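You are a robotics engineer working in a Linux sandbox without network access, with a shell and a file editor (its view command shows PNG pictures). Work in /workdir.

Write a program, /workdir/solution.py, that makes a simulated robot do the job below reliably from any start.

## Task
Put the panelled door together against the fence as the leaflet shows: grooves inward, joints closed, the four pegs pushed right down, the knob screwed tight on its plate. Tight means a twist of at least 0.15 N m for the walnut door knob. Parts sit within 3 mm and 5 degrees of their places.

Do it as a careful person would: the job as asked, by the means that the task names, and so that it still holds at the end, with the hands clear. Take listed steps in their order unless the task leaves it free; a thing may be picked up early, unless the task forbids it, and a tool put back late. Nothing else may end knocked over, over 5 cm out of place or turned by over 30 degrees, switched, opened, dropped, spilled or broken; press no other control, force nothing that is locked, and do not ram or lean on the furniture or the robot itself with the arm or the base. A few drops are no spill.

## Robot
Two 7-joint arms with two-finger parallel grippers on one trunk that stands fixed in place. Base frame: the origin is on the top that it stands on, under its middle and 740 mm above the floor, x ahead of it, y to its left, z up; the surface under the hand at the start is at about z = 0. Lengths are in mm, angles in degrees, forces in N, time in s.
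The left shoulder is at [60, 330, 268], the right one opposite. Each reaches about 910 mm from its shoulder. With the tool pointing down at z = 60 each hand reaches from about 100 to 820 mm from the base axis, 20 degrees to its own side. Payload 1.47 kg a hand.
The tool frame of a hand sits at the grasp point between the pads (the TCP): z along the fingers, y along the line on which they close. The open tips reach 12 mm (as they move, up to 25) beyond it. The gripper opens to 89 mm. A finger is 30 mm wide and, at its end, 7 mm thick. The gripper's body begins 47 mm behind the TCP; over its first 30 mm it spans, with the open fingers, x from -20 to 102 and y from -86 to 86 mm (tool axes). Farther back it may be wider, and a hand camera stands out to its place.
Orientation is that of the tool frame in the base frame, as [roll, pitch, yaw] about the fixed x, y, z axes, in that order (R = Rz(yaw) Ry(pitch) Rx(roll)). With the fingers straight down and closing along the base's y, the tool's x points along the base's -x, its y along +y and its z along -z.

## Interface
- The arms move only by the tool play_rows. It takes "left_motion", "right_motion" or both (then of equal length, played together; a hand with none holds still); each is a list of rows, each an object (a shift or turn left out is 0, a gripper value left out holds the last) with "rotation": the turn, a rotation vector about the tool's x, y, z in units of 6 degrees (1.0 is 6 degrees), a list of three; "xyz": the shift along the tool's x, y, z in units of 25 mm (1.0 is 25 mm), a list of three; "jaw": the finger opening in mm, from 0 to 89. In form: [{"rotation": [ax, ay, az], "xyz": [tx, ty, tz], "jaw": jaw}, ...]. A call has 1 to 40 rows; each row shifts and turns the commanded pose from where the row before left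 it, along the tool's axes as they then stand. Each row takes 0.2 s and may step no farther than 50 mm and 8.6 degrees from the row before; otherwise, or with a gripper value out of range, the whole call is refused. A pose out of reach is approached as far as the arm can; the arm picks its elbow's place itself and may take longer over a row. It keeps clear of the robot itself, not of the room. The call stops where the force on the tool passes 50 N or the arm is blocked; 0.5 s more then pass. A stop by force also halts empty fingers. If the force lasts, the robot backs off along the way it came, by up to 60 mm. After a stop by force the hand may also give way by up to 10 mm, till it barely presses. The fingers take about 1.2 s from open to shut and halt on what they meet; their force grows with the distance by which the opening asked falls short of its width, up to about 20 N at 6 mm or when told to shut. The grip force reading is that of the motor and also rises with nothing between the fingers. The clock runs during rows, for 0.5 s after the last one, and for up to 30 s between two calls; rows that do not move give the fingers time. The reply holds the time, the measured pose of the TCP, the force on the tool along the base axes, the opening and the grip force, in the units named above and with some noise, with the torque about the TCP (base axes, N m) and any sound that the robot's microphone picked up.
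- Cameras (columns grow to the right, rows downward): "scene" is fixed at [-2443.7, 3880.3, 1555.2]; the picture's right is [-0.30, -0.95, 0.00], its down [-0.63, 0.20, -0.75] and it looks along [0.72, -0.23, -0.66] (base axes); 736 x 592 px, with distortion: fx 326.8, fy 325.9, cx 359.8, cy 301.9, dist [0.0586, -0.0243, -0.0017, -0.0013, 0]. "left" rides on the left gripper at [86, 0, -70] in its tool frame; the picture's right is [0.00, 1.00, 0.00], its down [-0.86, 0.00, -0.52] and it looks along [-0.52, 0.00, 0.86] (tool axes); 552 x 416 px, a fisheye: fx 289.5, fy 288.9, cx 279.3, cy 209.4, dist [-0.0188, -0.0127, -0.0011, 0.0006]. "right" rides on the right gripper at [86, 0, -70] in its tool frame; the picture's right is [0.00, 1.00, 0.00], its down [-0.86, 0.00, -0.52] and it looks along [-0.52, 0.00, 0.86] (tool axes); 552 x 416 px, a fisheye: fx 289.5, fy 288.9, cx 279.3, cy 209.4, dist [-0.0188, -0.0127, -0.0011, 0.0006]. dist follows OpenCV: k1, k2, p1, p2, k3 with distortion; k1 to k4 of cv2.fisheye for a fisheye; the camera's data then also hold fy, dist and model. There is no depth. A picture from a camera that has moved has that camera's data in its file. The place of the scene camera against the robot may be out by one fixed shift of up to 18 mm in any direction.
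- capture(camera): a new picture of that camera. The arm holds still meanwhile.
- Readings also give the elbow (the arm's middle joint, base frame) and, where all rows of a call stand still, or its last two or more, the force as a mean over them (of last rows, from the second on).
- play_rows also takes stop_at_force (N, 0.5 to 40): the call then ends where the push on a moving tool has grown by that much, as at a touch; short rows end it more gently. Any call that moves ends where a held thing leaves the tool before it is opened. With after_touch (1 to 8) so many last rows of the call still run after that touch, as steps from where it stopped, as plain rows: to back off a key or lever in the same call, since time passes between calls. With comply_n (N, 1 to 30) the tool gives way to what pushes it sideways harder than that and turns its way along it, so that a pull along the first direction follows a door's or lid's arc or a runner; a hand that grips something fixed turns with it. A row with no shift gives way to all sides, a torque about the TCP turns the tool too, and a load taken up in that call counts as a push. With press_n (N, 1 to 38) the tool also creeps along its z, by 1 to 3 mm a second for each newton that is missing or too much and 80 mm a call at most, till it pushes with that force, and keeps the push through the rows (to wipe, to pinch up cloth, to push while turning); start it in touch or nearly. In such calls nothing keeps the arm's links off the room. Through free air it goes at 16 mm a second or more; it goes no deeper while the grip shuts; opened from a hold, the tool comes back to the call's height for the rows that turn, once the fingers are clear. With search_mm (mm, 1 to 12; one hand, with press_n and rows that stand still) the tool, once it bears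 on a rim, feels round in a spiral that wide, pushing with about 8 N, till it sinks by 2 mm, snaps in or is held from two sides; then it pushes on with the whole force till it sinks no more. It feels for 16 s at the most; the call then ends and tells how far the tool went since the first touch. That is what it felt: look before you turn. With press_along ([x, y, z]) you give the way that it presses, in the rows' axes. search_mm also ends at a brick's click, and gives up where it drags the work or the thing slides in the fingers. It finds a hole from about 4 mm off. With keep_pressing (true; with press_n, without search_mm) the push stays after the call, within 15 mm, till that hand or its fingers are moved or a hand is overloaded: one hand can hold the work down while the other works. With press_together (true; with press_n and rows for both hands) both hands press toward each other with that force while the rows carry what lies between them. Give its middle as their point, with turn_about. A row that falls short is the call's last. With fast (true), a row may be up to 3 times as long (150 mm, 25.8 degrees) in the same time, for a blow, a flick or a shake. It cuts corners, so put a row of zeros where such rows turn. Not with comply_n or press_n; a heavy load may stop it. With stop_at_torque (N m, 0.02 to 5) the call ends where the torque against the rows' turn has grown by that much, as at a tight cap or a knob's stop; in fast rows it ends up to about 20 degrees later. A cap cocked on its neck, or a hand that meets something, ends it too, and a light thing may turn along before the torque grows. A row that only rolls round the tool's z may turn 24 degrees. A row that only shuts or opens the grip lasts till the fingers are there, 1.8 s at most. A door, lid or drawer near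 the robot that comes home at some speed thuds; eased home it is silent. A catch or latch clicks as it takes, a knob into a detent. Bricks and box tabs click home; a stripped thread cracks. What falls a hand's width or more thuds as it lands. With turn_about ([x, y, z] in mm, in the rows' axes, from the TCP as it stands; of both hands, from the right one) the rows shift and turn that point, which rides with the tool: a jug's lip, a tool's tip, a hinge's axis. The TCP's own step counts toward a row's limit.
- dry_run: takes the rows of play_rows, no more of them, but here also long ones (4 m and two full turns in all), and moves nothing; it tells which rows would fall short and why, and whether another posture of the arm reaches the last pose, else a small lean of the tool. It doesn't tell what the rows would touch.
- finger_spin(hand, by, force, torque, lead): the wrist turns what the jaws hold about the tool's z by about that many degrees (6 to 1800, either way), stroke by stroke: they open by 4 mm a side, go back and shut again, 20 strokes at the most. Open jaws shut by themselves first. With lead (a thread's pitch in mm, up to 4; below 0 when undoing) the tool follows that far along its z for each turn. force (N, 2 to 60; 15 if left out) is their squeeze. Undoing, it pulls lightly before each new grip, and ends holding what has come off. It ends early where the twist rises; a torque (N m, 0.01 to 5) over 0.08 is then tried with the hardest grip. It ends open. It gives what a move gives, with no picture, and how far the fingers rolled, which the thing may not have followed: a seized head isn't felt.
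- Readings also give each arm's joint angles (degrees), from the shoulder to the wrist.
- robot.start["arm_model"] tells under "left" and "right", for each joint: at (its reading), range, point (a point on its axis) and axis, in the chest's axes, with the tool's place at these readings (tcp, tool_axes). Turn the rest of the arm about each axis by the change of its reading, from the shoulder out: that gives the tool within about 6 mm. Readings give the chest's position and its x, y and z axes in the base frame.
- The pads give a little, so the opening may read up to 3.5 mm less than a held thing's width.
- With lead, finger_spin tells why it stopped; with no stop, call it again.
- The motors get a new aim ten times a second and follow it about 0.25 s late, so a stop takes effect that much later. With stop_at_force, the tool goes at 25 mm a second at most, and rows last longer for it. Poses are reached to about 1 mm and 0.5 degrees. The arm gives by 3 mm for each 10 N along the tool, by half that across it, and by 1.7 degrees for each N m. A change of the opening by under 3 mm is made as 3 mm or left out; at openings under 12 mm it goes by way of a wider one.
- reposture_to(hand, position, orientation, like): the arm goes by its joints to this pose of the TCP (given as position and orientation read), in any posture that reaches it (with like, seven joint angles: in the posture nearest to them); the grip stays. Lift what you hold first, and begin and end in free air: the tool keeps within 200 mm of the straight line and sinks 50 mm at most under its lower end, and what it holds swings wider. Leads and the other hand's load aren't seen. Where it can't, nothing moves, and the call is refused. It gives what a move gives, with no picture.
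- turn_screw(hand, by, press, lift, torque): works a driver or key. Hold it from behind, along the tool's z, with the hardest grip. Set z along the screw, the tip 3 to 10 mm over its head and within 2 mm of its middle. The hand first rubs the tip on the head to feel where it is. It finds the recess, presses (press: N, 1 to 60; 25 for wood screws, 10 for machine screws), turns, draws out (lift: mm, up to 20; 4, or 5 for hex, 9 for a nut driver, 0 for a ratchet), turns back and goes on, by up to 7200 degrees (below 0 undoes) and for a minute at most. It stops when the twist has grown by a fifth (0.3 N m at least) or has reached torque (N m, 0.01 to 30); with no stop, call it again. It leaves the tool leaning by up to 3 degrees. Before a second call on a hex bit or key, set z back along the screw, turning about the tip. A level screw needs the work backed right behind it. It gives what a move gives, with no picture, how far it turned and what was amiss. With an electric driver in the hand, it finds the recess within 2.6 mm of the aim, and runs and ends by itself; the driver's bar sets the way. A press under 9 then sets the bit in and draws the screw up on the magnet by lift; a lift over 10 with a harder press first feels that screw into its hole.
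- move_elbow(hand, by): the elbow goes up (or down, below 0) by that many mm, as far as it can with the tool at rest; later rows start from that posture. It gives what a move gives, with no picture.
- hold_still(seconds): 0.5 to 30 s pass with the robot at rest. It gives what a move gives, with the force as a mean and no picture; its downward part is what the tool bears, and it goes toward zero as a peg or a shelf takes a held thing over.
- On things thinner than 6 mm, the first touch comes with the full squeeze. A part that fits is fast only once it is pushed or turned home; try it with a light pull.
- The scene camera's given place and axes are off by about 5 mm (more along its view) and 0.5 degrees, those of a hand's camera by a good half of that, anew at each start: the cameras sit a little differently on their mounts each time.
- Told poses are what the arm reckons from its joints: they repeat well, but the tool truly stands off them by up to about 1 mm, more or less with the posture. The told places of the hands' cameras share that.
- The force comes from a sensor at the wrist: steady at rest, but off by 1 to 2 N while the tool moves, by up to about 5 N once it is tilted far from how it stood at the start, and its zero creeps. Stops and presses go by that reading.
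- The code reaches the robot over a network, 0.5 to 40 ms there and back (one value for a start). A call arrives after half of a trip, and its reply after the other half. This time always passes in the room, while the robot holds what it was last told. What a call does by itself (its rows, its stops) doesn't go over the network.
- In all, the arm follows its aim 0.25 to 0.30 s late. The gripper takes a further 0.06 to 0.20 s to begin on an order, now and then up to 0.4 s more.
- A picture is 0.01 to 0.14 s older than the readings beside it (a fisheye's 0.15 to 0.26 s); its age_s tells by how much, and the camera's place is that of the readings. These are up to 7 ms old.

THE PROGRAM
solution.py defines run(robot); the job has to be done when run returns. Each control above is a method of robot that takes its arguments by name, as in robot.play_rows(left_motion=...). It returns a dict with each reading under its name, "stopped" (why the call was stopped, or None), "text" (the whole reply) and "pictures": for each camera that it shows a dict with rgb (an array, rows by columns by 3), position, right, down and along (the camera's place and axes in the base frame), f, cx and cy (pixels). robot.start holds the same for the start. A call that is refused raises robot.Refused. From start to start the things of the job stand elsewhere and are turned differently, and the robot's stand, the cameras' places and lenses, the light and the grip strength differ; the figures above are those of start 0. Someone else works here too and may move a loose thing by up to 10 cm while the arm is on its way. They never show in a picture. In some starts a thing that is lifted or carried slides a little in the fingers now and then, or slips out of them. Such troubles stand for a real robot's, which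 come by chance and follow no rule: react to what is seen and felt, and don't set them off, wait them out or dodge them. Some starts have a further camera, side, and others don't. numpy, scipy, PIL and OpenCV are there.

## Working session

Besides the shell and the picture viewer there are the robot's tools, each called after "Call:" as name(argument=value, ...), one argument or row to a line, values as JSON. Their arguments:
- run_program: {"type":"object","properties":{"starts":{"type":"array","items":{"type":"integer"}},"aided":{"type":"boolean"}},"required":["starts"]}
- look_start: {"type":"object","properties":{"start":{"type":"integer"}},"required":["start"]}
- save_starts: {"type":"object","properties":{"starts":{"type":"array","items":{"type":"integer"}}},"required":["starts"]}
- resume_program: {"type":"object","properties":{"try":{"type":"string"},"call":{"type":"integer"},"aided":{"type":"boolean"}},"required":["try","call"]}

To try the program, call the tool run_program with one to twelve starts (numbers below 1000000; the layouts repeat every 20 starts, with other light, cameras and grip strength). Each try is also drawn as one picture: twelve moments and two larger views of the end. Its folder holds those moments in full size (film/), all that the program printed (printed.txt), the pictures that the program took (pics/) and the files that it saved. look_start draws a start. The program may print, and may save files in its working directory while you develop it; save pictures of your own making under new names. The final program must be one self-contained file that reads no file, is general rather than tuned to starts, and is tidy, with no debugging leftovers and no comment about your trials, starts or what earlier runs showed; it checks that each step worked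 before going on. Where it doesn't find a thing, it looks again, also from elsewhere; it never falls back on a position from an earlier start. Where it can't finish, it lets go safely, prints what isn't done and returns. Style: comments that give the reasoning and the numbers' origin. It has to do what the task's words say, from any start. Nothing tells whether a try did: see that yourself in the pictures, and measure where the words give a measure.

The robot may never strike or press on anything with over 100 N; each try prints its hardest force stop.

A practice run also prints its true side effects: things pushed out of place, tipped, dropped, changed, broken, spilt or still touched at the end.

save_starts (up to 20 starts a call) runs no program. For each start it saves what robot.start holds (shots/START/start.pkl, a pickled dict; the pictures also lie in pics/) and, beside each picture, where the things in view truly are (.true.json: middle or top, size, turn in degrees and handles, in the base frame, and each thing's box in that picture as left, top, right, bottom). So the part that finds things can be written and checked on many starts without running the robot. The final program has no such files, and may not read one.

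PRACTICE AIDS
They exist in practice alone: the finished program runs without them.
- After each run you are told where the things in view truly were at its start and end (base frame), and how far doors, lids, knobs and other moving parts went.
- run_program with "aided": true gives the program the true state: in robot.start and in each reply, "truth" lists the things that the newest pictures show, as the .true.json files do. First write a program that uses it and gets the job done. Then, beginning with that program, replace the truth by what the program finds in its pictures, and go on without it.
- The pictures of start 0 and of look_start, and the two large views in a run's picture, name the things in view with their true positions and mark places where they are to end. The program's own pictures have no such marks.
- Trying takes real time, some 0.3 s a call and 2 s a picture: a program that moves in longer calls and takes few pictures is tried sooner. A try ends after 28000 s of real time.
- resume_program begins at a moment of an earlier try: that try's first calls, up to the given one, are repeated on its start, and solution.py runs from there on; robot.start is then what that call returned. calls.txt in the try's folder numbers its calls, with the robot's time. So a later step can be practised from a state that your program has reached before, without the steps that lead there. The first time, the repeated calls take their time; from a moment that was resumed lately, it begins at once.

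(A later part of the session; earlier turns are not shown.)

```bash
cd /workdir && ls && wc -l src/*.py && cat src/a_shapes.py src/b_view.py
```

```text
dev
pics
plot_layouts.py
runs
shots
solution.py
src
start0
v
  279 src/a_shapes.py
  187 src/b_view.py
  132 src/c_table.py
  125 src/d_arm.py
  270 src/e_bench.py
  233 src/f_handling.py
  406 src/g_door.py
 1632 total
"""Puts the panelled door together against the fence, in the leaflet's order.

The hand cameras survey the table and are calibrated on its fixed things. Each
part is laid down just short of its place, measured again, and slid home on
the table, which keeps tongues and grooves level with each other. The right arm
does the joinery; the left one hands over what lies beyond the right one's reach.

Units are mm, degrees and N. A thing's pose is [x, y, yaw] in the base frame.
"""
import functools
import itertools
import math
from collections import Counter, namedtuple

import cv2
import numpy as np
from scipy.spatial.transform import Rotation


class Retry(Exception):
    """The table is not as expected: look it over again and repeat the step."""


class Slip(Retry):
    """The held thing has left the fingers."""


class GiveUp(Exception):
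    """The job cannot be finished."""


def wrap(angle, period=360.0):
    return (angle + period / 2) % period - period / 2


def turn_z(yaw):
    c, s = math.cos(math.radians(yaw)), math.sin(math.radians(yaw))
    return np.array([[c, -s, 0.0], [s, c, 0.0], [0.0, 0.0, 1.0]])


def compose(frame, local):
    """The pose that `local` has when it is given in the axes of `frame`."""
    x, y, _ = turn_z(frame[2]) @ [local[0], local[1], 0.0]
    return np.array([frame[0] + x, frame[1] + y, frame[2] + local[2]])


def relative(frame, pose):
    """The inverse of compose: `pose` in the axes of `frame`."""
    x, y, _ = turn_z(-frame[2]) @ [pose[0] - frame[0], pose[1] - frame[1], 0.0]
    return np.array([x, y, wrap(pose[2] - frame[2])])


def unit(vectors):
    return vectors / np.maximum(np.linalg.norm(vectors, axis=-1, keepdims=True), 1e-9)


def apart(a, b):
    return math.hypot(a[0] - b[0], a[1] - b[1])


def lattice(*axes):
    return np.stack(np.meshgrid(*axes, indexing="ij"), -1).reshape(-1, len(axes)).astype(float)


def spaced(low, high, step):
    return np.linspace(low, high, int(math.ceil((high - low) / step)) + 1)


# --------------------------------------------------------------------------
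# The things, as boxes and upright cylinders. Sizes were measured by fitting
# these shapes to close pictures. x runs along a part, +y toward its groove.
# --------------------------------------------------------------------------

# Median colours of lit top faces; side faces are about half as bright.
COLOURS = {"table": (75, 88, 97), "cherry": (140, 95, 67), "fence": (109, 77, 54),
           "maple": (198, 176, 131), "beech": (160, 127, 83), "brass": (140, 110, 48),
           "walnut": (72, 53, 41), "hole": (35, 25, 22), "steel": (125, 125, 125),
           "paper": (185, 180, 165)}
STUFF = {name: i for i, name in enumerate(COLOURS)}
PALETTE = np.array(list(COLOURS.values()), float)
BOARD_WOODS = [STUFF[name] for name in ("cherry", "fence", "maple")]

# `edged` says that the rim of the solid's top face is sharp enough to measure.
Solid = namedtuple("Solid", "stuff round low high edged")


def box(stuff, length, width, z0, z1, x=0.0, y=0.0, edged=True):
    return Solid(STUFF[stuff], False, np.array([x - length / 2, y - width / 2, z0]),
                 np.array([x + length / 2, y + width / 2, z1]), edged)


def disc(stuff, diameter, z0, z1, x=0.0, y=0.0, edged=True):
    return box(stuff, diameter, diameter, z0, z1, x, y, edged)._replace(round=True)


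def mark(stuff, diameter, z, x=0.0, y=0.0):
    return disc(stuff, diameter, z - 0.01, z + 0.01, x, y)


THICK = 18.0
PEG_HOLES = [(-113.0, 4.0), (113.0, 4.0)]
STUD, STUD_TOP = (0.0, -3.0), 28.7
PEG_SEATS = [(x, y) for x in (-22.0, 22.0) for y in (-22.0, 22.0)]
STILE = [box("cherry", 262, 36, 0, THICK)] + [mark("hole", 8.2, THICK, *at) for at in PEG_HOLES]
SHAPES = {
    # The fence's origin is the middle of its inner face; +x points into it.
    "fence": [box("fence", 27, 304, 0, 14, x=13.5)]
    + [box("fence", 30, 18, 0, 14, x=-15, y=y) for y in (-143, 143)]
    + [mark("steel", 7.5, 14, 13.5, y) for y in (-120, 0, 120)],
    "peg block": [box("beech", 72, 72, 0, 16), mark("steel", 7.5, 16)],
    "plate stand": [box("beech", 36, 36, 0, 4), disc("beech", 5, 4, 12, edged=False)],
    # The leaflet is a tent, 193 deep and 265 high, given as a stair that encloses it.
    "leaflet": [box("paper", 193 * (1 - z / 265), 420, z, z + 16.6, edged=False)
                for z in np.arange(0, 265, 16.6)],
    "hinge stile": STILE,
    "knob stile": STILE + [disc("brass", 5, THICK, STUD_TOP, *STUD)],
    "end rail": [box("cherry", 108, 36, 0, THICK), box("cherry", 159, 24, 6, 12)]
    + [mark("hole", 9, 12, x) for x in (-68, 68)],
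    "narrow rail": [box("cherry", 108, 26, 0, THICK), box("cherry", 117, 14, 6, 11.5, edged=False)],
    "panel": [box("maple", 117, 55, 6.5, 11.5), box("maple", 98, 38, 0, THICK, edged=False)],
    "plate": [disc("brass", 26, 0, 4.5), mark("hole", 6.6, 4.5)],
    "knob": [disc("walnut", 28, 17, 21), disc("walnut", 26.5, 21, 24.3), mark("walnut", 19.5, 0),
             disc("walnut", 24, 12, 17, edged=False), disc("walnut", 15, 0, 27, edged=False)],
    # The room that the door and the fingers need while it is put together, in the fence's axes.
    "site": [box("table", 250, 335, 0, THICK, x=-125, y=-12.5, edged=False)],
    "peg": [disc("walnut", 8, 2.3, 37), mark("walnut", 8, 2.3), disc("walnut", 3, 0, 38, edged=False)],
    # A peg's hole on its own, with some of the stile round it.
    "hole": [disc("cherry", 20, 0, 0.02, edged=False), mark("hole", 8.2, 0.03)],
}


SIDE, END, MARK = range(3)  # what a point of a rim lies on


def rim_points(solids):
    """Points along the measurable rims, 1 to 2 mm apart, their tangents and what they lie on."""
    points, tangents, roles = [], [], []
    for solid in (solid for solid in solids if solid.edged):
        middle, half = (solid.low + solid.high) / 2, (solid.high - solid.low) / 2
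        middle[2] = solid.high[2]
        if solid.round:
            for a in np.linspace(0, 2 * math.pi, max(int(4.5 * half[0]), 24 * solids[0].round), endpoint=False):
                points.append(middle + half[0] * np.array([math.cos(a), math.sin(a), 0]))
                tangents.append([-math.sin(a), math.cos(a), 0])
                roles.append(SIDE if solids[0].round else MARK)
            continue
        for along, side in itertools.product((0, 1), (-1, 1)):
            for s in spaced(2.5 - half[along], half[along] - 2.5, 2.2):
                point = middle.copy()
                point[along] += s
                point[1 - along] += side * half[1 - along]
                points.append(point)
                tangents.append(np.eye(3)[along])
                roles.append(END if along else SIDE)
    return np.reshape(points, (-1, 3)), np.reshape(tangents, (-1, 3)), np.array(roles)


RIMS = {kind: rim_points(solids) for kind, solids in SHAPES.items()}
UNDERSIDES = {kind: np.vstack([lattice(spaced(s.low[0], s.high[0], 5), spaced(s.low[1], s.high[1], 5), s.low[2:])
                               for s in solids]) for kind, solids in SHAPES.items()}


class Thing:
    def __init__(self, kind, pose, z=0.0):
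        self.kind, self.pose, self.z = kind, np.array(pose, float), z
        self.solids, self.underside = SHAPES[kind], UNDERSIDES[kind]
        self.groove_known, self.round = kind != "end rail", self.solids[0].round
        self.radius = float(np.hypot(*np.abs(self.underside[:, :2]).max(0)))

    @property
    def origin(self):
        return np.array([self.pose[0], self.pose[1], self.z])

    def to_base(self, points):
        return np.asarray(points, float) @ turn_z(self.pose[2]).T + self.origin

    @property
    def top(self):
        return self.z + max(solid.high[2] for solid in self.solids)

    def at(self, pose, z=0.0):
        return Thing(self.kind, pose, z)

    def heights(self, points, margin=0.0):
        """The height of the thing, grown sideways by `margin`, over points of the table."""
        local = (points[..., :2] - self.pose[:2]) @ turn_z(self.pose[2])[:2, :2]
        heights = np.zeros(points.shape[:-1])
        for solid in self.solids:
            half = (solid.high - solid.low)[:2] / 2
            off = np.abs(local - solid.low[:2] - half)
            outside = (np.linalg.norm(off, axis=-1) - half[0] if solid.round
                       else np.linalg.norm(np.maximum(off - half, 0), axis=-1))
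            heights = np.maximum(heights, (outside <= margin) * (self.z + solid.high[2]))
        return heights


def cast(things, eye, rays):
    """What each ray meets first: (multiple of the ray, stuff, whether a top face)."""
    depth = eye[2] / np.maximum(-rays[:, 2], 1e-9)
    stuff, top = np.zeros(len(rays), int), np.ones(len(rays), bool)
    for thing in things:
        axes = turn_z(thing.pose[2])
        start, way = (eye - thing.origin) @ axes, rays @ axes + 1e-9
        for solid in thing.solids:
            a, b = (solid.low - start) / way, (solid.high - start) / way
            enter, leave = np.minimum(a, b), np.maximum(a, b)
            if solid.round:
                centre = ((solid.low + solid.high) / 2 - start)[:2]
                radius, flat = (solid.high[0] - solid.low[0]) / 2, (way[:, :2] ** 2).sum(1)
                middle = way[:, :2] @ centre / flat
                square = middle ** 2 - (centre @ centre - radius ** 2) / flat
                half = np.where(square > 0, np.sqrt(np.abs(square)), -1.0)
                enter[:, :2], leave[:, :2] = (middle - half)[:, None], (middle + half)[:, None]
            t = enter.max(1)
            hit = (t > 0) & (t < leave.min(1)) & (t < depth)
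            depth[hit], stuff[hit], top[hit] = t[hit], solid.stuff, enter[hit].argmax(1) == 2
    return depth, stuff, top


# --------------------------------------------------------------------------
# The hand. Its pose is [x, y, z, yaw, tilt about x, tilt about y]: at yaw 0 it
# points down, closes along y and has its camera on the robot's side. The tilts'
# axes turn with the yaw.
# --------------------------------------------------------------------------

OPEN = 89.0
CAMERA_MOUNT = np.array([86.0, 0.0, -70.0])


def hand_pose(flat, z, tilt=(0.0, 0.0)):
    return np.array([flat[0], flat[1], z, flat[2], tilt[0], tilt[1]], float)


def hand_axes(pose):
    if not (pose[4] or pose[5]):
        return turn_z(pose[3]) * [-1.0, 1.0, -1.0]
    return turn_z(pose[3]) @ Rotation.from_rotvec([pose[4], pose[5], 0.0], degrees=True).as_matrix() * [-1.0, 1.0, -1.0]


def tip_depth(opening):
    """How far the fingertips reach past the TCP. They swing on 55 mm links;
    touching the table gave 12.3 mm when open and 25.2 mm at an opening of 19."""
    return 25.2 - 55 + math.sqrt(55 ** 2 - (opening / 2 - 9.5) ** 2)


@functools.lru_cache(maxsize=64)
def hand_points(opening):
    """The hand's underside in the tool's axes, from the gripper's given sizes."""
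    tip, inner = tip_depth(opening), opening / 2
    half = np.vstack([
        lattice(spaced(-15, 15, 4), [inner, inner + 3.5, inner + 7], [tip]),  # fingertip
        lattice(spaced(-15, 15, 4), [inner + 9.5], [tip - 8]),  # the finger thickens upward,
        lattice(spaced(-15, 15, 4), [inner + 12], [tip - 15]),  # by a third of a mm for each mm
        lattice(spaced(-15, 15, 6), spaced(inner, inner + 42, 6), [tip - 33]),  # its links
        lattice(spaced(-40, 108, 10), spaced(0, 45, 10), [-47])])  # body and camera
    return np.vstack([half, half * [1, -1, 1]])


def tips_at(flat, z, opening, tilt=(0.0, 0.0)):
    """The pose that has the middle of the fingertips over a point, and their lowest corner at height z."""
    pose = hand_pose(flat, z, tilt)
    corners = lattice([-15, 15], [-opening / 2 - 7, opening / 2 + 7], [tip_depth(opening)]) @ hand_axes(pose).T
    pose[:3] -= [*corners.mean(0)[:2], corners[:, 2].min()]
    return pose


def raised(pose, by):
    return pose + [0, 0, by, 0, 0, 0]


def between(poses, step=8.0):
    """Poses along straight legs, so that no point of the hand moves over `step` mm."""
    path = [poses[0]]
    for a, b in zip(poses, poses[1:]):
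        length = np.linalg.norm((b - a)[:3]) + 2 * np.linalg.norm((b - a)[3:])
        path += list(np.linspace(a, b, math.ceil(length / step) + 1)[1:])
    return path


# --------------------------------------------------------------------------
# Seeing
# --------------------------------------------------------------------------

def tint(rgb):
    """Colours in terms where distance tells materials apart: two ratios, and
    brightness at a low weight, because light and shade change it."""
    red, green, blue = np.moveaxis(np.log(np.asarray(rgb, np.float32) + 4), -1, 0)
    return np.stack([red - green, green - blue, 0.25 * green], -1)


class View:
    """One fisheye picture. `error` is its camera's mounting error (three shifts
    and three turns in the camera's axes), shared by all views of that camera."""

    def __init__(self, picture, error, tool, opening):
        self.picture, self.error, self.f = picture, error, picture["f"]
        self.told_eye = np.array(picture["position"], float)
        self.rise = np.zeros(1)  # the arm truly stands up to 1 mm off, anew in each posture
        self.told_axes = Rotation.from_matrix([picture[k] for k in ("right", "down", "along")]).as_matrix()
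        rgb, hidden = picture["rgb"].astype(np.float32), self.hidden(tool, opening)
        # The table is the bluest large thing in view, and serves as the grey card.
        some = cv2.blur(rgb, (5, 5))[~hidden][::7]
        some = some[some[:, 1] > 0.5 * np.median(some[:, 1])]
        blueness = np.log((some[:, 2] + 4) / (some[:, 0] + 4))
        table = np.median(some[blueness > np.percentile(blueness, 92) - 0.15], axis=0)
        self.rgb = rgb * (PALETTE[STUFF["table"]] / table).astype(np.float32)
        self.tints = tint(cv2.GaussianBlur(self.rgb, (0, 0), 0.7))
        self.rgb[hidden] = self.tints[hidden] = np.nan

    @property
    def eye(self):
        return self.told_eye + self.error[:3] @ self.told_axes + [0, 0, self.rise[0]]

    @property
    def axes(self):
        return Rotation.from_rotvec(self.error[3:], degrees=True).as_matrix() @ self.told_axes

    def project(self, points):
        x, y, z = np.moveaxis((points - self.eye) @ self.axes.T, -1, 0)
        r = np.hypot(x, y)
        angle = np.minimum(np.arctan2(r, z), 1.5)
        scale = angle * np.polyval([*self.picture["dist"][::-1], 1.0], angle ** 2) / np.maximum(r, 1e-9)
        return np.stack([self.picture["cx"] + self.f * x * scale,
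                         self.picture["cy"] + self.picture["fy"] * y * scale], -1)

    def hidden(self, tool, opening):
        """Pixels that show the gripper or lie outside the image circle."""
        rows, columns = np.indices(self.picture["rgb"].shape[:2])
        radius = np.hypot(columns - self.picture["cx"], rows - self.picture["cy"])
        mask = ((radius > 0.94 * self.f) | (rows > self.picture["cy"] + 0.5 * self.f)).astype(np.uint8)
        slack = 1.0 if self.error.any() else 4.5  # for the mounting error while it is unknown
        tip, inner = tip_depth(opening), opening / 2 - slack
        finger = ((-15 - slack, 15 + slack), (inner, inner + 11 + 2 * slack), (tip - 40, tip + slack))
        links = ((-18, 16 + slack), (inner - 3, inner + 42), (-55, tip - 33 + slack))
        for (xs, ys, zs), side in itertools.product((finger, links), (-1, 1)):
            corners = (lattice(xs, ys, zs) * [1, side, 1]) @ hand_axes(tool).T + tool[:3]
            cv2.fillConvexPoly(mask, cv2.convexHull(self.project(corners).round().astype(np.int32)), 1)
        return mask > 0

    def sample(self, image, points):
        """An image's values at points of the base frame; NaN where it has none."""
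        if not points.size:
            return np.zeros(points.shape[:-1] + image.shape[2:])
        pixels = self.project(points).astype(np.float32)
        found = cv2.remap(image, pixels if pixels.ndim == 3 else pixels[None], None,
                          cv2.INTER_LINEAR, borderValue=(np.nan,) * 3)
        return found.reshape(points.shape[:-1] + image.shape[2:])

    def colours(self, points):
        return self.sample(self.rgb, points)

    def likeness(self, stuff, points):
        """From 0 to 1, how much the points look like that stuff; NaN where unseen."""
        off = self.tints - tint(PALETTE[stuff])
        if stuff == STUFF["table"]:
            # Its stains are up to 0.1 warmer than its median, white things 0.25 and more.
            blue = np.clip((0.21 - off[..., 0] - off[..., 1]) / 0.1, 0, 1)
            return self.sample(blue * (np.abs(off[..., 2] + 0.08) < 0.2), points)
        return self.sample(np.exp(-(np.linalg.norm(off, axis=-1) / 0.22) ** 4), points)


# `points` are in the thing's axes. Each was seen in a plane through the eye, whose
# normal (camera axes) is scaled to give distances in pixels. `roles` tells what they lie
# on; `sought` is the same for all points that should show.
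Match = namedtuple("Match", "view thing points normals roles sought")


def match_rims(view, thing, things, reach):
    """Looks for the thing's rims within `reach` pixels of where its pose puts them."""
    local, tangents, roles = RIMS[thing.kind]
    inside = np.isfinite(view.colours(thing.to_base(local))[:, 0])
    local, roles, tangents = local[inside], roles[inside], tangents[inside] @ turn_z(thing.pose[2]).T
    rays = thing.to_base(local) - view.eye
    pixel = np.linalg.norm(rays, axis=1, keepdims=True) / view.f
    across = unit(np.cross(rays, tangents)) * pixel

    # Predict the colours on both sides of each point, and keep the clean steps.
    near = [t for t in things if apart(t.pose, thing.pose) < t.radius + thing.radius + 30]
    shades, stuffs = [], []
    for offset in (-3, -0.3, 0.3, 3):
        _, stuff, top = cast(near, view.eye, rays + offset * across)
        stuffs.append(stuff)
        lit = top | (stuff == STUFF["walnut"])  # the knob is rounded, and has no step in its shading
        shades.append(PALETTE[stuff] * np.where(lit, 1.0, 0.5)[:, None])
    # Shadows on the blue table change red least, so red is used where it differs enough.
    # Walnut and steel need red less blue, and brass on cherry needs green less blue.
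    mixes = np.array([[1.0, 0.0, 0.0], [1.0, 0.0, -1.0], [0.0, 1.0, -1.0]])
    contrast = np.abs((shades[2] - shades[1]) @ mixes.T)
    mix = mixes[np.where(contrast[:, 0] > 28, 0, 1 + contrast[:, 1:].argmax(1))]
    before, low, high, after = (np.array(shades) * mix).sum(-1)
    step = high - low
    clean = (np.abs(step) > np.maximum(25, 2 * np.maximum(np.abs(before - low), np.abs(after - high))))
    clean &= cast(near, view.eye, rays)[0] > 1 - 0.4 / (pixel[:, 0] * view.f)
    # Where one wood lies against another, the shadow in the joint is stronger than the step.
    clean &= (stuffs[1] == stuffs[2]) | ~np.isin(stuffs[1:3], BOARD_WOODS).all(0)
    local, roles, tangents, rays, pixel, across = (
        values[clean] for values in (local, roles, tangents, rays, pixel, across))
    if not len(local):
        return Match(view, thing, local, local, roles, roles)

    # The steepest rise along each profile, to a fraction of a pixel by a parabola.
    offsets = np.arange(-reach - 2, reach + 2.1, 0.5)
    line = view.eye + rays[:, None] + across[:, None] * offsets[:, None]
    profile = sum(view.colours(line + (k * tangents * pixel)[:, None]) for k in (-1, 0, 1)) / 3
    signal = (profile * (mix * np.sign(step)[:, None])[clean, None]).sum(-1)
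    whole, count = np.isfinite(signal).all(1), len(offsets) - 8
    rise = np.nan_to_num(sum(signal[:, 4 + k:4 + k + count] - signal[:, 4 - k:4 - k + count] for k in (1, 2, 3)) / 3)
    peak = rise.argmax(1)
    at = np.clip(peak, 1, count - 2)
    left, middle, right = (rise[np.arange(len(at)), at + k] for k in (-1, 0, 1))
    shift = offsets[at + 4] + 0.25 * (left - right) / np.minimum(left - 2 * middle + right, -1e-6)
    found = whole & (peak == at) & (middle > 7)
    normals = unit(np.cross(rays + across * shift[:, None], tangents)) @ view.axes.T / pixel
    return Match(view, thing, local[found], normals[found], roles[found], roles[whole])


def misfits(match):
    """The distance in pixels of each matched point from where it was seen."""
    view = match.view
    return (((match.thing.to_base(match.points) - view.eye) @ view.axes.T) * match.normals).sum(1)


def refine(views, free, things, reaches, cameras=()):
    """Fits the poses of the `free` things, and the errors of the given `cameras`, to
    the rims in the views. Returns for each thing how well they then agree."""
    unknowns = [thing.pose for thing in free] + list(cameras) + [view.rise for view in views]
    first = dict(zip(map(id, unknowns), np.cumsum([0] + [len(u) for u in unknowns])))
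    # Weak pulls keep what the pictures leave open: poses stay, and camera errors are
    # about 3 mm and 0.3 degrees. A point's misfit counts as one pixel. Only long things
    # should tell a view's height, so that is pulled harder than its spread suggests.
    spreads = [spread for thing in free for spread in (4.0, 4.0, min(4.0, 120 / thing.radius))]
    spreads += [3.0, 3.0, 3.0, 0.3, 0.3, 0.3] * len(cameras) + [0.15] * len(views)
    pull, expected = np.array(spreads) ** -2, np.concatenate(unknowns)
    expected[3 * len(free):] = 0
    for reach in reaches:
        matches = [match_rims(view, thing, things, reach) for view in views for thing in free]
        for tolerance in (reach / 2, reach / 3, reach / 3):
            normal, gradient = np.diag(pull), pull * (np.concatenate(unknowns) - expected)
            for match in matches:
                view, pose = match.view, match.thing.pose
                points, normals = match.thing.to_base(match.points), match.normals @ view.axes
                turning = np.radians(np.cross(points - match.thing.origin, normals)[:, 2:])
                slopes = [normals[:, :2], turning, -normals[:, 2:]]
                columns = [first[id(pose)] + np.arange(3), [first[id(view.rise)]]]
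                if id(view.error) in first:
                    slopes += [-match.normals, np.radians(np.cross((points - view.eye) @ view.axes.T, match.normals))]
                    columns.append(first[id(view.error)] + np.arange(6))
                slopes, columns, off = np.hstack(slopes), np.concatenate(columns), misfits(match)
                weighted = slopes.T / (1 + (off / tolerance) ** 2)
                normal[np.ix_(columns, columns)] += weighted @ slopes
                gradient[columns] += weighted @ off
            change = np.linalg.solve(normal, gradient)
            for unknown in unknowns:
                unknown -= change[first[id(unknown)]:][:len(unknown)]
    return [agreement([match for match in matches if match.thing is thing]) for thing in free]


def agreement(matches):
    """The share of a thing's rims that were seen within 2 mm (in far views, 1.5 pixels) of
    their place: of its sides or of its ends, whichever is less, if enough of them show."""
    agree = np.concatenate([match.roles[np.abs(misfits(match)) < max(1.5, 2 * match.view.f / np.linalg.norm(
        match.view.eye - match.thing.origin))] for match in matches])
    sought = np.concatenate([match.sought for match in matches])
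    return min(((agree == role).sum() / (sought == role).sum() for role in (SIDE, END) if (sought == role).sum() > 4),
               default=0.0)
```

```bash
cd /workdir && cat src/c_table.py src/d_arm.py
```

```text
# --------------------------------------------------------------------------
# The table as a map of 2 mm cells, as far as the arms reach
# --------------------------------------------------------------------------

CELL = 2.0
GRID = np.stack(np.meshgrid(np.arange(-120, 800, CELL), np.arange(-960, 860, CELL), indexing="ij"), -1)
TALL = 999.0  # the height given to what no camera saw past


def window(pose, radius):
    low = np.maximum((pose[:2] - radius - GRID[0, 0]) / CELL, 0).astype(int)
    high = np.maximum((pose[:2] + radius - GRID[0, 0]) / CELL + 2, 0).astype(int)
    return slice(low[0], high[0]), slice(low[1], high[1])


def cells_at(points):
    cells = np.clip((points[..., :2] - GRID[0, 0]) / CELL + 0.5, 0, np.array(GRID.shape[:2]) - 1).astype(int)
    return cells[..., 0], cells[..., 1]


def height_map(things, margin):
    heights = np.zeros(GRID.shape[:2], np.float32)
    for thing in things:
        cells = window(thing.pose, thing.radius + margin)
        heights[cells] = np.maximum(heights[cells], thing.heights(GRID[cells], margin))
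    return heights


def blob(radius):
    size = 2 * round(radius / CELL) + 1
    return cv2.getStructuringElement(cv2.MORPH_ELLIPSE, (size, size))


class Survey:
    """Finds things by their outlines in a set of views, laid over each other."""

    def __init__(self, views):
        self.views, self.bare = views, {}

    @staticmethod
    def plane(z):
        return np.dstack([GRID, np.full(GRID.shape[:2], z)]).astype(np.float32)

    def see_through(self, z):
        """Where some camera sees the bare table through the plane at height z."""
        if z not in self.bare:
            each = [view.likeness(STUFF["table"], self.plane(z)) for view in self.views]
            self.bare[z] = np.nan_to_num(each).max(0).astype(np.float32)
        return self.bare[z]

    def evidence(self, stuff, z):
        """From -1 (empty) to 1 (filled by that stuff) at height z."""
        plane, total, weights = self.plane(z), 0.0, 1e-6
        for view in self.views:
            likeness = view.likeness(stuff, plane)
            weight = np.isfinite(likeness) * unit(view.eye - plane)[..., 2] ** 6  # steep views count most
            total, weights = total + weight * np.nan_to_num(likeness), weights + weight
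        empty = self.see_through(z)
        return ((1 - empty) * total / weights - empty).astype(np.float32)

    @staticmethod
    def outline(kind, yaw):
        """A filter that gives 2 on evidence with just that shape and empty room round it."""
        thing = Thing(kind, [0.0, 0.0, yaw])
        steps = np.arange(-round(thing.radius / CELL) - 6, round(thing.radius / CELL) + 7) * CELL
        inside = (thing.heights(lattice(steps, steps)) > 0).reshape(len(steps), -1).astype(np.uint8)
        ring = cv2.dilate(inside, blob(10)) - cv2.dilate(inside, blob(2))
        return (inside / inside.sum() - ring / ring.sum()).astype(np.float32)

    def find(self, kind, count, known, yaws=range(0, 180, 3), z=0.0):
        """Up to `count` things of that kind that stand at height z, away from the `known`
        ones. True ones score 1.3 to 1.9, one kind in the outline of another under 1."""
        found, body = [], SHAPES[kind][0]
        if count > 0:
            evidence = self.evidence(body.stuff, z + body.high[2])
            evidence[height_map(known, 3) > 0] = -0.3
            scores, best_yaws = self.scores(kind, evidence, [0] if body.round else yaws)
        while len(found) < count and scores.max() > 1.0:
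            cell = np.unravel_index(scores.argmax(), scores.shape)
            found.append(Thing(kind, [*GRID[cell], best_yaws[cell]], z))
            scores[height_map(found[-1:], 10) > 0] = -2
        return found

    def misses(self, thing):
        """Whether the bare table shows where the body of a board should be."""
        body = thing.solids[0]
        points = lattice(*(spaced(body.low[k] + 3, body.high[k] - 3, 3) for k in (0, 1)), body.high[2:])
        return self.see_through(body.high[2])[cells_at(thing.to_base(points))].mean() > 0.12

    def find_leaflet(self, fence):
        """It stands behind the fence, and is known by the table that it hides."""
        scores, yaws = self.scores("leaflet", 1 - 2 * self.see_through(0), fence.pose[2] + np.arange(-12, 13))
        behind, aside = np.moveaxis((GRID - fence.pose[:2]) @ turn_z(fence.pose[2])[:2, :2], -1, 0)
        scores[(behind < 27 + 193 / 2 + 2) | (behind > 320) | (np.abs(aside) > 220)] = -2
        cell = np.unravel_index(scores.argmax(), scores.shape)
        return [Thing("leaflet", [*GRID[cell], yaws[cell]])] if scores[cell] > 0.6 else []

    def scores(self, kind, evidence, yaws):
        best, best_yaws = np.full(evidence.shape, -2.0, np.float32), np.zeros(evidence.shape)
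        for yaw in yaws:
            score = cv2.filter2D(evidence, -1, self.outline(kind, yaw), borderType=cv2.BORDER_CONSTANT)
            best_yaws[score > best] = yaw
            best = np.maximum(best, score)
        return best, best_yaws

    def clutter(self, known):
        """How high whatever else there is may stand: walls, the arms' bases, a mug."""
        heights = np.full(GRID.shape[:2], TALL, np.float32)
        for z in (160, 100, 50, 0):
            heights[self.see_through(z) > 0.5] = z
        heights[height_map(known, 14) > 0] = 0
        return cv2.morphologyEx(heights, cv2.MORPH_OPEN, blob(8))


class Room:
    """Tells where a hand or a thing has `margin` mm to spare on all sides."""

    def __init__(self, clutter, things, margin):
        self.heights = np.maximum(cv2.dilate(clutter, blob(margin + 4)), height_map(things, margin))

    def free(self, points):
        heights = self.heights[cells_at(points)]
        return not np.any((heights > 0) & (points[..., 2] < heights + 1))

    def takes(self, thing):
        return self.free(thing.to_base(thing.underside))

    def passes(self, points, poses):
        """Whether points, given in the tool's axes, are free at all these poses of the hand."""
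        return all(self.free(points @ hand_axes(pose).T + pose[:3]) for pose in poses)


# --------------------------------------------------------------------------
# Moving
# --------------------------------------------------------------------------

# From the arm model: the wrist lies 247 mm behind the TCP and 76 mm off the tool's
# axis, and the elbow's range puts it 148 to 640 mm from the shoulder. Past a roll of
# 138 degrees the controller swings the elbow far out, toward the walls.
UPPER_ARM, FOREARM, HAND_LENGTH, WRIST_OFFSET = 297.7, 351.2, 247.0, 76.0
WRIST_RANGE, ROLL_RANGE = (156.0, 632.0), 128.0
# The wall may be 265 mm beside a shoulder, and the elbow's housing takes 135 of them.
ELBOW_OUT = 95.0
OTHER_SHOULDER = 165.0  # nearer than this, the wrist comes up against the other arm


class Arm:
    def __init__(self, robot, side):
        self.robot, self.side, self.reading = robot, side, robot.start
        model = robot.start["arm_model"][side]
        self.shoulder = np.add(model["point"][1], robot.start["chest position"])
        self.handed = np.sign(model["axis"][0][2])  # the left arm's joints count the other way
        self.camera_error = np.zeros(6)
        self.jaw = OPEN
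        self.pose = np.zeros(6)
        self.pose = self.goal = self.measured()
        roll = self.handed * self.read("joint angles")[6]
        self.pose[3] += 360 * round((self.roll(self.pose) - roll) / 360)

    def read(self, name):
        return self.reading[f"{self.side}_{name}"]

    def measured(self):
        axes = Rotation.from_euler("xyz", self.read("orientation"), degrees=True).as_matrix()
        tilt = unit(np.array([axes[1, 2], -axes[0, 2]])) * math.degrees(math.atan2(math.hypot(*axes[:2, 2]), -axes[2, 2]))
        flat = Rotation.from_rotvec([*-tilt, 0.0], degrees=True).as_matrix() @ axes
        yaw = math.degrees(math.atan2(-flat[1, 0], -flat[0, 0]))
        return np.array([*self.read("position"), self.pose[3] + wrap(yaw - self.pose[3]), *tilt @ turn_z(yaw)[:2, :2]])

    def bearing(self, pose):
        return math.degrees(math.atan2(pose[1] - self.shoulder[1], pose[0] - self.shoulder[0]))

    def roll(self, pose):
        """The last joint's angle: 0 with the camera on the side away from the shoulder."""
        return self.bearing(pose) + 180 - pose[3]

    def unwound(self, pose):
        """The same pose with its yaw counted so that the last joint is within its range."""
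        pose = np.array(pose, float)
        pose[3] += 360 * round(self.roll(pose) / 360)
        return pose

    def reaches(self, pose, slack=0.0):
        """Whether the arm gets there with its elbow straight up, and not out behind it."""
        if apart(pose, self.shoulder * [1, -1, 1]) < OTHER_SHOULDER - 5 * slack:
            return False
        back = -hand_axes(pose)[:, 2]
        wrist = pose[:3] + HAND_LENGTH * back - self.shoulder
        outward = unit(wrist * [1, 1, 0])
        wrist -= WRIST_OFFSET * unit(outward - back * (outward @ back))
        span = np.linalg.norm(wrist)
        if not WRIST_RANGE[0] - slack < span < WRIST_RANGE[1] + slack or abs(self.roll(pose)) > ROLL_RANGE + slack:
            return False
        bend = math.acos((UPPER_ARM ** 2 + span ** 2 - FOREARM ** 2) / (2 * UPPER_ARM * span))
        ahead = UPPER_ARM * math.sin(math.atan2(wrist @ outward, wrist[2]) - bend)
        return min(ahead, 0) * outward[1] * np.sign(self.shoulder[1]) < ELBOW_OUT + slack

    def straighten(self):
        """The elbow drifts sideways as the arm swings round. At its highest it is back in line."""
        elbow = np.subtract(self.read("elbow"), self.shoulder)
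        if abs(elbow @ turn_z(self.bearing(self.pose))[:, 1]) > 75:
            self.reading = self.robot.move_elbow(hand=self.side, by=60)

    def play(self, rows, **options):
        self.reading = self.robot.play_rows(**{f"{self.side}_motion": rows}, **options)
        return self.reading["stopped"]

    def move(self, *goals, step=45.0, jaw=None, touch=None, rest=0):
        """Goes through the goals in straight lines. Returns why it stopped short, or None."""
        poses, self.goal = [self.pose], goals[-1]
        for goal in goals:
            change = goal - poses[-1]
            count = math.ceil(max(np.linalg.norm(change[:3]) / step,
                                  (abs(change[3]) + np.linalg.norm(change[4:])) / 8.4) - 1e-6)
            if count and len(poses) > 1:
                poses.append(poses[-1])  # a still row, lest the lagging arm cut the corner
            poses += list(np.linspace(poses[-1], goal, count + 1)[1:])
        poses += [poses[-1]] * max(rest, len(poses) == 1)
        self.jaw = self.jaw if jaw is None else jaw
        while len(poses) > 1:
            # One call takes 40 rows, and no more of a swing than the elbow stays in line for.
            batch, rows = poses[:41], []
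            for a, b in zip(batch, batch[1:]):
                axes = hand_axes(a)
                turn = Rotation.from_matrix(axes.T @ hand_axes(b)).as_rotvec(degrees=True)
                rows.append({"xyz": ((b - a)[:3] @ axes / 25).tolist(), "rotation": (turn / 6).tolist()})
                if abs(self.bearing(b) - self.bearing(batch[0])) > 35 and len(rows) < len(poses) - 5:
                    break
            if jaw is not None:
                rows[0]["jaw"] = float(jaw)
            stopped = self.play(rows, **({"stop_at_force": float(touch)} if touch else {}))
            poses = poses[len(rows):]
            self.pose = self.measured() if stopped else poses[0].copy()
            if stopped:
                return stopped
            if step > 30:
                self.straighten()
        if np.linalg.norm(self.read("force")) < 3:
            if np.linalg.norm((self.measured() - self.pose)[:3]) > 6:
                self.pose = self.measured()
                return "the arm falls short"
            # Rows add up from the commanded pose, which is never told. In free air the
            # reading shows it, give or take the 0.5 mm by which single moves miss.
            self.pose += (self.measured() - self.pose) * [0.6, 0.6, 0.6, 0.3, 0.3, 0.3]
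        return None

    def set_jaw(self, opening):
        """Opens or shuts, waits for the fingers and returns the opening reached."""
        self.jaw = opening
        self.play([{"jaw": float(opening)}])
        return self.read("opening")

    def look(self):
        picture = self.robot.capture(camera=self.side)["pictures"][self.side]
        return View(picture, self.camera_error, self.measured(), self.read("opening"))
```

```bash
cd /workdir && cat src/e_bench.py
```

```text
# --------------------------------------------------------------------------
# The bench: what is known of the table, and how to look at it and get about on it
# --------------------------------------------------------------------------

HOVER = 50.0  # fingertips this high clear all parts, the pegs in their block (42) included
OVERVIEW_Z, PARKED_Z = 320.0, 430.0  # both over the leaflet
# Viewpoints [x, y, yaw] in the fence's axes that between them see every corner.
OVERVIEW = {"right": [(-50, -440, 190), (-30, -440, 280), (-50, 0, 180), (-120, -140, 100)],
            "left": [(-50, 290, 180), (-20, 340, 70)]}
PARTS = {"hinge stile": 1, "knob stile": 1, "end rail": 2, "narrow rail": 2, "panel": 3,
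         "peg": 4, "plate": 1, "knob": 1}


class Bench:
    def __init__(self, robot):
        self.robot = robot
        self.arms = self.right, self.left = Arm(robot, "right"), Arm(robot, "left")
        self.fixed, self.built, self.loose = {}, [], []
        self.clutter = self.working = None
        self.held = self.carrying = None  # the thing in the fingers, and the grip once it is lifted
        self.calibrated = False
        self.failed = []  # (arm, pose) where something went wrong

    @property
    def things(self):
        return [*self.fixed.values(), *self.built, *self.loose]

    @property
    def fence(self):
        return self.fixed["fence"].pose

    def loose_ones(self, kind):
        return [thing for thing in self.loose if thing.kind == kind]

    def room(self, margin, without=None):
        return Room(self.clutter, [thing for thing in self.things if thing is not without], margin)

    # ---- getting about

    @staticmethod
    def station(arm, outward, z):
        """A pose 340 mm from the shoulder, turned by `outward` degrees to the arm's own side."""
        bearing = outward * np.sign(arm.shoulder[1])
        return arm.unwound(hand_pose(compose([*arm.shoulder[:2], bearing], [340, 0, 180]), z))

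    def fly(self, arm, pose, jaw=None):
        """A straight move above everything on the table."""
        if arm.move(pose, jaw=jaw, rest=2):
            raise Retry("the arm was stopped in the air")

    def rise(self, arm):
        if arm.pose[2] < OVERVIEW_Z - 5:
            self.travel(arm, self.station(arm, -15, OVERVIEW_Z))

    def park(self, arm):
        self.rise(arm)
        self.fly(arm, self.station(arm, 15, PARKED_Z))

    def get_up(self):
        for arm in self.arms:
            self.fly(arm, raised(arm.pose, OVERVIEW_Z - arm.pose[2]))
        self.park(self.left)

    def use(self, arm):
        """One arm works at a time; the other waits high up on its own side."""
        if self.working is not arm:
            if self.working:
                self.park(self.working)
            self.working = arm

    def by_turn(self):
        """Both arms, the one at work first."""
        return sorted(self.arms, key=lambda arm: arm is not self.working)

    def routes(self, arm, goal):
        """Ways to the goal, the low and short ones first: a thing that slips should not fall far."""
        start, shoulder = arm.pose, arm.shoulder[:2]
        levels = [(raised(start, z - start[2]), raised(goal, z - goal[2]))
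                  for z in min(start[2], goal[2]) + np.array([0, 20, 65, 150, 270])]
        for a, b in levels:
            yield [a, b, goal]
            for radius in (380, 310, 480):
                # Draw in (or out) along the line from the shoulder, swing round there, and go on.
                c, d = (np.array([*(shoulder + radius * unit(p[:2] - shoulder)), *p[2:]]) for p in (a, b))
                middle = (c + d) / 2
                middle[:2] = shoulder + radius * unit(middle[:2] - shoulder)
                yield from ([a, middle, b, goal], [a, c, middle, d, b, goal])
        # Round the leaflet, by any point at which the hand can turn.
        points = sorted(lattice(np.arange(200, 601, 80), np.arange(-560, 561, 80)),
                        key=lambda point: apart(point, start) + apart(point, goal))
        for (a, b), point in itertools.product(levels[:3], points[:50]):
            yield [a, np.array([*point, *a[2:]]), np.array([*point, *b[2:]]), b, goal]

    def travel(self, arm, goal, jaw=None):
        """Takes the hand, and what it holds, to the goal clear of everything."""
        self.use(arm)
        if arm.pose[2] > OVERVIEW_Z + 5:
            self.fly(arm, self.station(arm, -15, OVERVIEW_Z))
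        goal = arm.unwound(goal)
        points = hand_points(arm.read("opening") if jaw is None else jaw)
        if self.held:
            points = np.vstack([points, (self.held.to_base(self.held.underside) - arm.pose[:3]) @ hand_axes(arm.pose)])
        for margin in (6, 0):
            room = self.room(margin, self.held)
            for route in self.routes(arm, goal) if room.passes(points, [goal]) else ():
                path = between(route)  # the first leg is upright, so only its end can meet anything
                if all(arm.reaches(pose, 7) for pose in path[::2]) and room.passes(points, path):
                    return self.follow(arm, route, jaw=jaw, rest=2)
        raise Retry("no clear way for the hand")

    def follow(self, arm, route, **options):
        """Moves, and keeps account of where the held thing goes."""
        before = arm.pose
        stopped = arm.move(*route, **options)
        if self.held:
            self.held.pose = compose(arm.pose[[0, 1, 3]], relative(before[[0, 1, 3]], self.held.pose))
            self.held.z += arm.pose[2] - before[2]
        if stopped and "left the tool" in stopped:
            raise Slip(f"the {self.held.kind} has slipped out" if self.held else stopped)
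        if stopped and not options.get("touch"):
            raise Retry(f"the move was stopped: {stopped}")
        return stopped

    def promising(self, arm, pose):
        """Whether the arm reaches the pose, and has not run into trouble there before."""
        return arm.reaches(pose) and not any(
            arm is hand and np.abs(pose - failed)[[0, 1, 3]].max() < 8 for hand, failed in self.failed)

    def reachable(self, poses, opening, arms, without=None):
        """The (arm, pose) pairs, of these poses, at which a hand can be and has room."""
        room, points = self.room(3, without), hand_points(opening)
        for arm, pose in itertools.product(arms, poses):
            if self.promising(arm, arm.unwound(pose)) and room.passes(points, [pose]):
                yield arm, arm.unwound(pose)

    # ---- looking

    def survey(self):
        """Finds all things anew, from more places for as long as one is missing."""
        views = []
        for shift in ([0, 0, 0], [-50, 60, -40], [-30, -50, 40]):
            views += self.overview(np.array(shift))
            missing = self.identify(views) if "fence" in self.fixed else ["fence"]
            if not missing:
                return views
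        raise GiveUp("cannot find: " + ", ".join(missing))

    def overview(self, shift):
        def view_from(arm, flat):
            self.use(arm)
            self.rise(arm)
            pose = hand_pose(flat, OVERVIEW_Z)
            roll = arm.roll(pose)
            pose[3] += roll - np.clip(roll, 5 - ROLL_RANGE, ROLL_RANGE - 5)
            self.fly(arm, pose, OPEN)
            return arm.look()

        # The first view, of the middle of the table, shows the fence; the others go by it.
        views = [view_from(self.right, shift + [400, -170, 180])]
        if "fence" not in self.fixed:
            self.fixed.update((t.kind, t) for t in Survey(views).find("fence", 1, [], range(-12, 13, 2)))
        if "fence" in self.fixed:
            for arm in self.arms:
                views += [view_from(arm, compose(self.fence, shift + flat)) for flat in OVERVIEW[arm.side]]
        return views

    def lacking(self, kind):
        return PARTS[kind] - [thing.kind for thing in self.built + self.loose].count(kind)

    def identify(self, views):
        """Brings the list of things up to date and returns the names of those not found."""
        survey = Survey(views)

        def confirmed(things, others=(), cameras=()):
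            shares = refine(views, [*things, *others], [*self.things, *things], (6, 4, 3, 2), cameras) if things else []
            return [thing for thing, share in zip(things, shares) if share > 0.6]

        # What was known is looked for at its last place first: there it may touch its neighbours.
        shifted = [n for n, part in enumerate(self.built) if not part.round and survey.misses(part)]
        kept = min(shifted, default=len(self.built))
        earlier, self.built, self.loose = self.loose + self.built[kept:], self.built[:kept], []
        self.loose = confirmed([thing for thing in earlier if thing.kind != "peg"])

        # Large outlines first, because the smaller ones would also fit into them.
        if "leaflet" not in self.fixed:
            self.fixed.update((t.kind, t) for t in survey.find_leaflet(self.fixed["fence"]))
        found = survey.find("hinge stile", self.lacking("hinge stile") + self.lacking("knob stile"), self.things)
        for kind in ("end rail", "narrow rail", "panel"):
            found += survey.find(kind, self.lacking(kind), self.things + found)
        for kind in ("peg block", "plate stand"):
            if kind not in self.fixed:
                self.fixed.update((kind, t) for t in survey.find(kind, 1, self.things + found, range(-45, 45, 3)))
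        found += survey.find("knob", self.lacking("knob"), self.things + found)
        if not self.calibrated:
            anchors = [thing for thing in self.fixed.values() if thing.kind != "leaflet"]
            found = confirmed(found, anchors, [arm.camera_error for arm in self.arms])
        else:
            found = confirmed(found)
        for thing in found:
            thing = self.tell_stile(views, thing) if thing.kind == "hinge stile" else thing
            if self.lacking(thing.kind):
                self.loose.append(thing)

        if "plate stand" in self.fixed and self.lacking("plate"):
            self.loose += confirmed([Thing("plate", self.fixed["plate stand"].pose, 10.0)])
        for z, beside in ((0.0, self.things), (THICK, [])):
            self.loose += confirmed(survey.find("plate", self.lacking("plate"), beside, z=z))
        pegs = [thing for thing in earlier if thing.kind == "peg"]
        if "peg block" in self.fixed:
            pegs += [Thing("peg", compose(self.fixed["peg block"].pose, [*seat, 0]), 4.0) for seat in PEG_SEATS]
        for peg in pegs:
            known = any(thing.kind == "peg" and apart(thing.pose, peg.pose) < 8 for thing in self.things)
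            if self.lacking("peg") and not known and self.shows_peg(views, peg):
                self.loose.append(peg)
        self.clutter = survey.clutter(self.things)
        return ([kind for kind in PARTS if self.lacking(kind) > 0]
                + [kind for kind in ("peg block", "plate stand") if kind not in self.fixed])

    def looks_like(self, views, stuff, thing, points):
        """How much points on a thing look like that stuff, over all views that show them."""
        values = np.array([view.likeness(STUFF[stuff], thing.to_base(points)) for view in views])
        return float(np.nansum(values) / max(np.isfinite(values).sum(), 1))

    @staticmethod
    def shows_peg(views, peg):
        """A standing peg is brown, and darker (red under 80) than the wood behind it (over 130)."""
        colours = np.vstack([view.colours(peg.to_base(lattice([0], [0], spaced(24, 36, 2)))) for view in views])
        red, _, blue = colours[np.isfinite(colours[:, 0])].T
        return np.sum((red < 105) & (red > blue)) >= 0.5 * len(red)

    def tell_stile(self, views, stile):
        """The peg holes lie toward the groove, and the hinges on the far side of the hinge stile.
        Bare cherry scores over 0.8, and hinges under 0.3."""
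        holes = np.array([(x, y + 1, THICK) for x, y in PEG_HOLES])
        if self.looks_like(views, "cherry", stile, holes) > self.looks_like(views, "cherry", stile, holes * [1, -1, 1]):
            stile.pose[2] += 180
        hinges = lattice([-80, -70, -60, 60, 70, 80], [-12.5], [THICK])
        return Thing("knob stile", stile.pose) if self.looks_like(views, "cherry", stile, hinges) > 0.55 else stile

    def calibrate(self, views):
        """Close views with the hand turned three ways tell a camera's shift from its tilt."""
        for arm, anchor in ((self.left, self.fixed["peg block"].pose - [35, 0, 0]),
                            (self.right, compose(self.fence, [-110, 0, 0]))):
            for roll in (-110, 0, 110):
                pose = hand_pose([*anchor[:2], arm.bearing(anchor) + 180 - roll], 130)
                for _, pose in self.reachable([pose], OPEN, [arm]):
                    self.travel(arm, pose)
                    views.append(arm.look())
        fitted = [thing for thing in self.things if thing.kind not in ("leaflet", "peg", "plate")]
        refine(views, fitted, self.things, (4, 3, 2), [arm.camera_error for arm in self.arms])
        self.calibrated = True

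    def measure(self, arm, thing, others=()):
        """Takes a picture and corrects the thing's pose, and the others' if they show.
        If the thing is not made out, looks again from higher up."""
        for higher in (0, 30):
            if higher:
                self.follow(arm, [raised(arm.pose, higher)], rest=2)
            view, free = arm.look(), [thing, *others]
            for reaches in ((7, 4, 3), (24, 12, 6, 3, 3)):
                before = [each.pose.copy() for each in free]
                shares = refine([view], free, self.things + [thing] * (thing not in self.things), reaches) if free else []
                for each, pose, share in list(zip(free, before, shares)):
                    if share < 0.6:
                        each.pose[:] = pose
                    else:
                        free.remove(each)
            if thing not in free:
                return view
        raise Retry(f"the {thing.kind} is not where it was")
```

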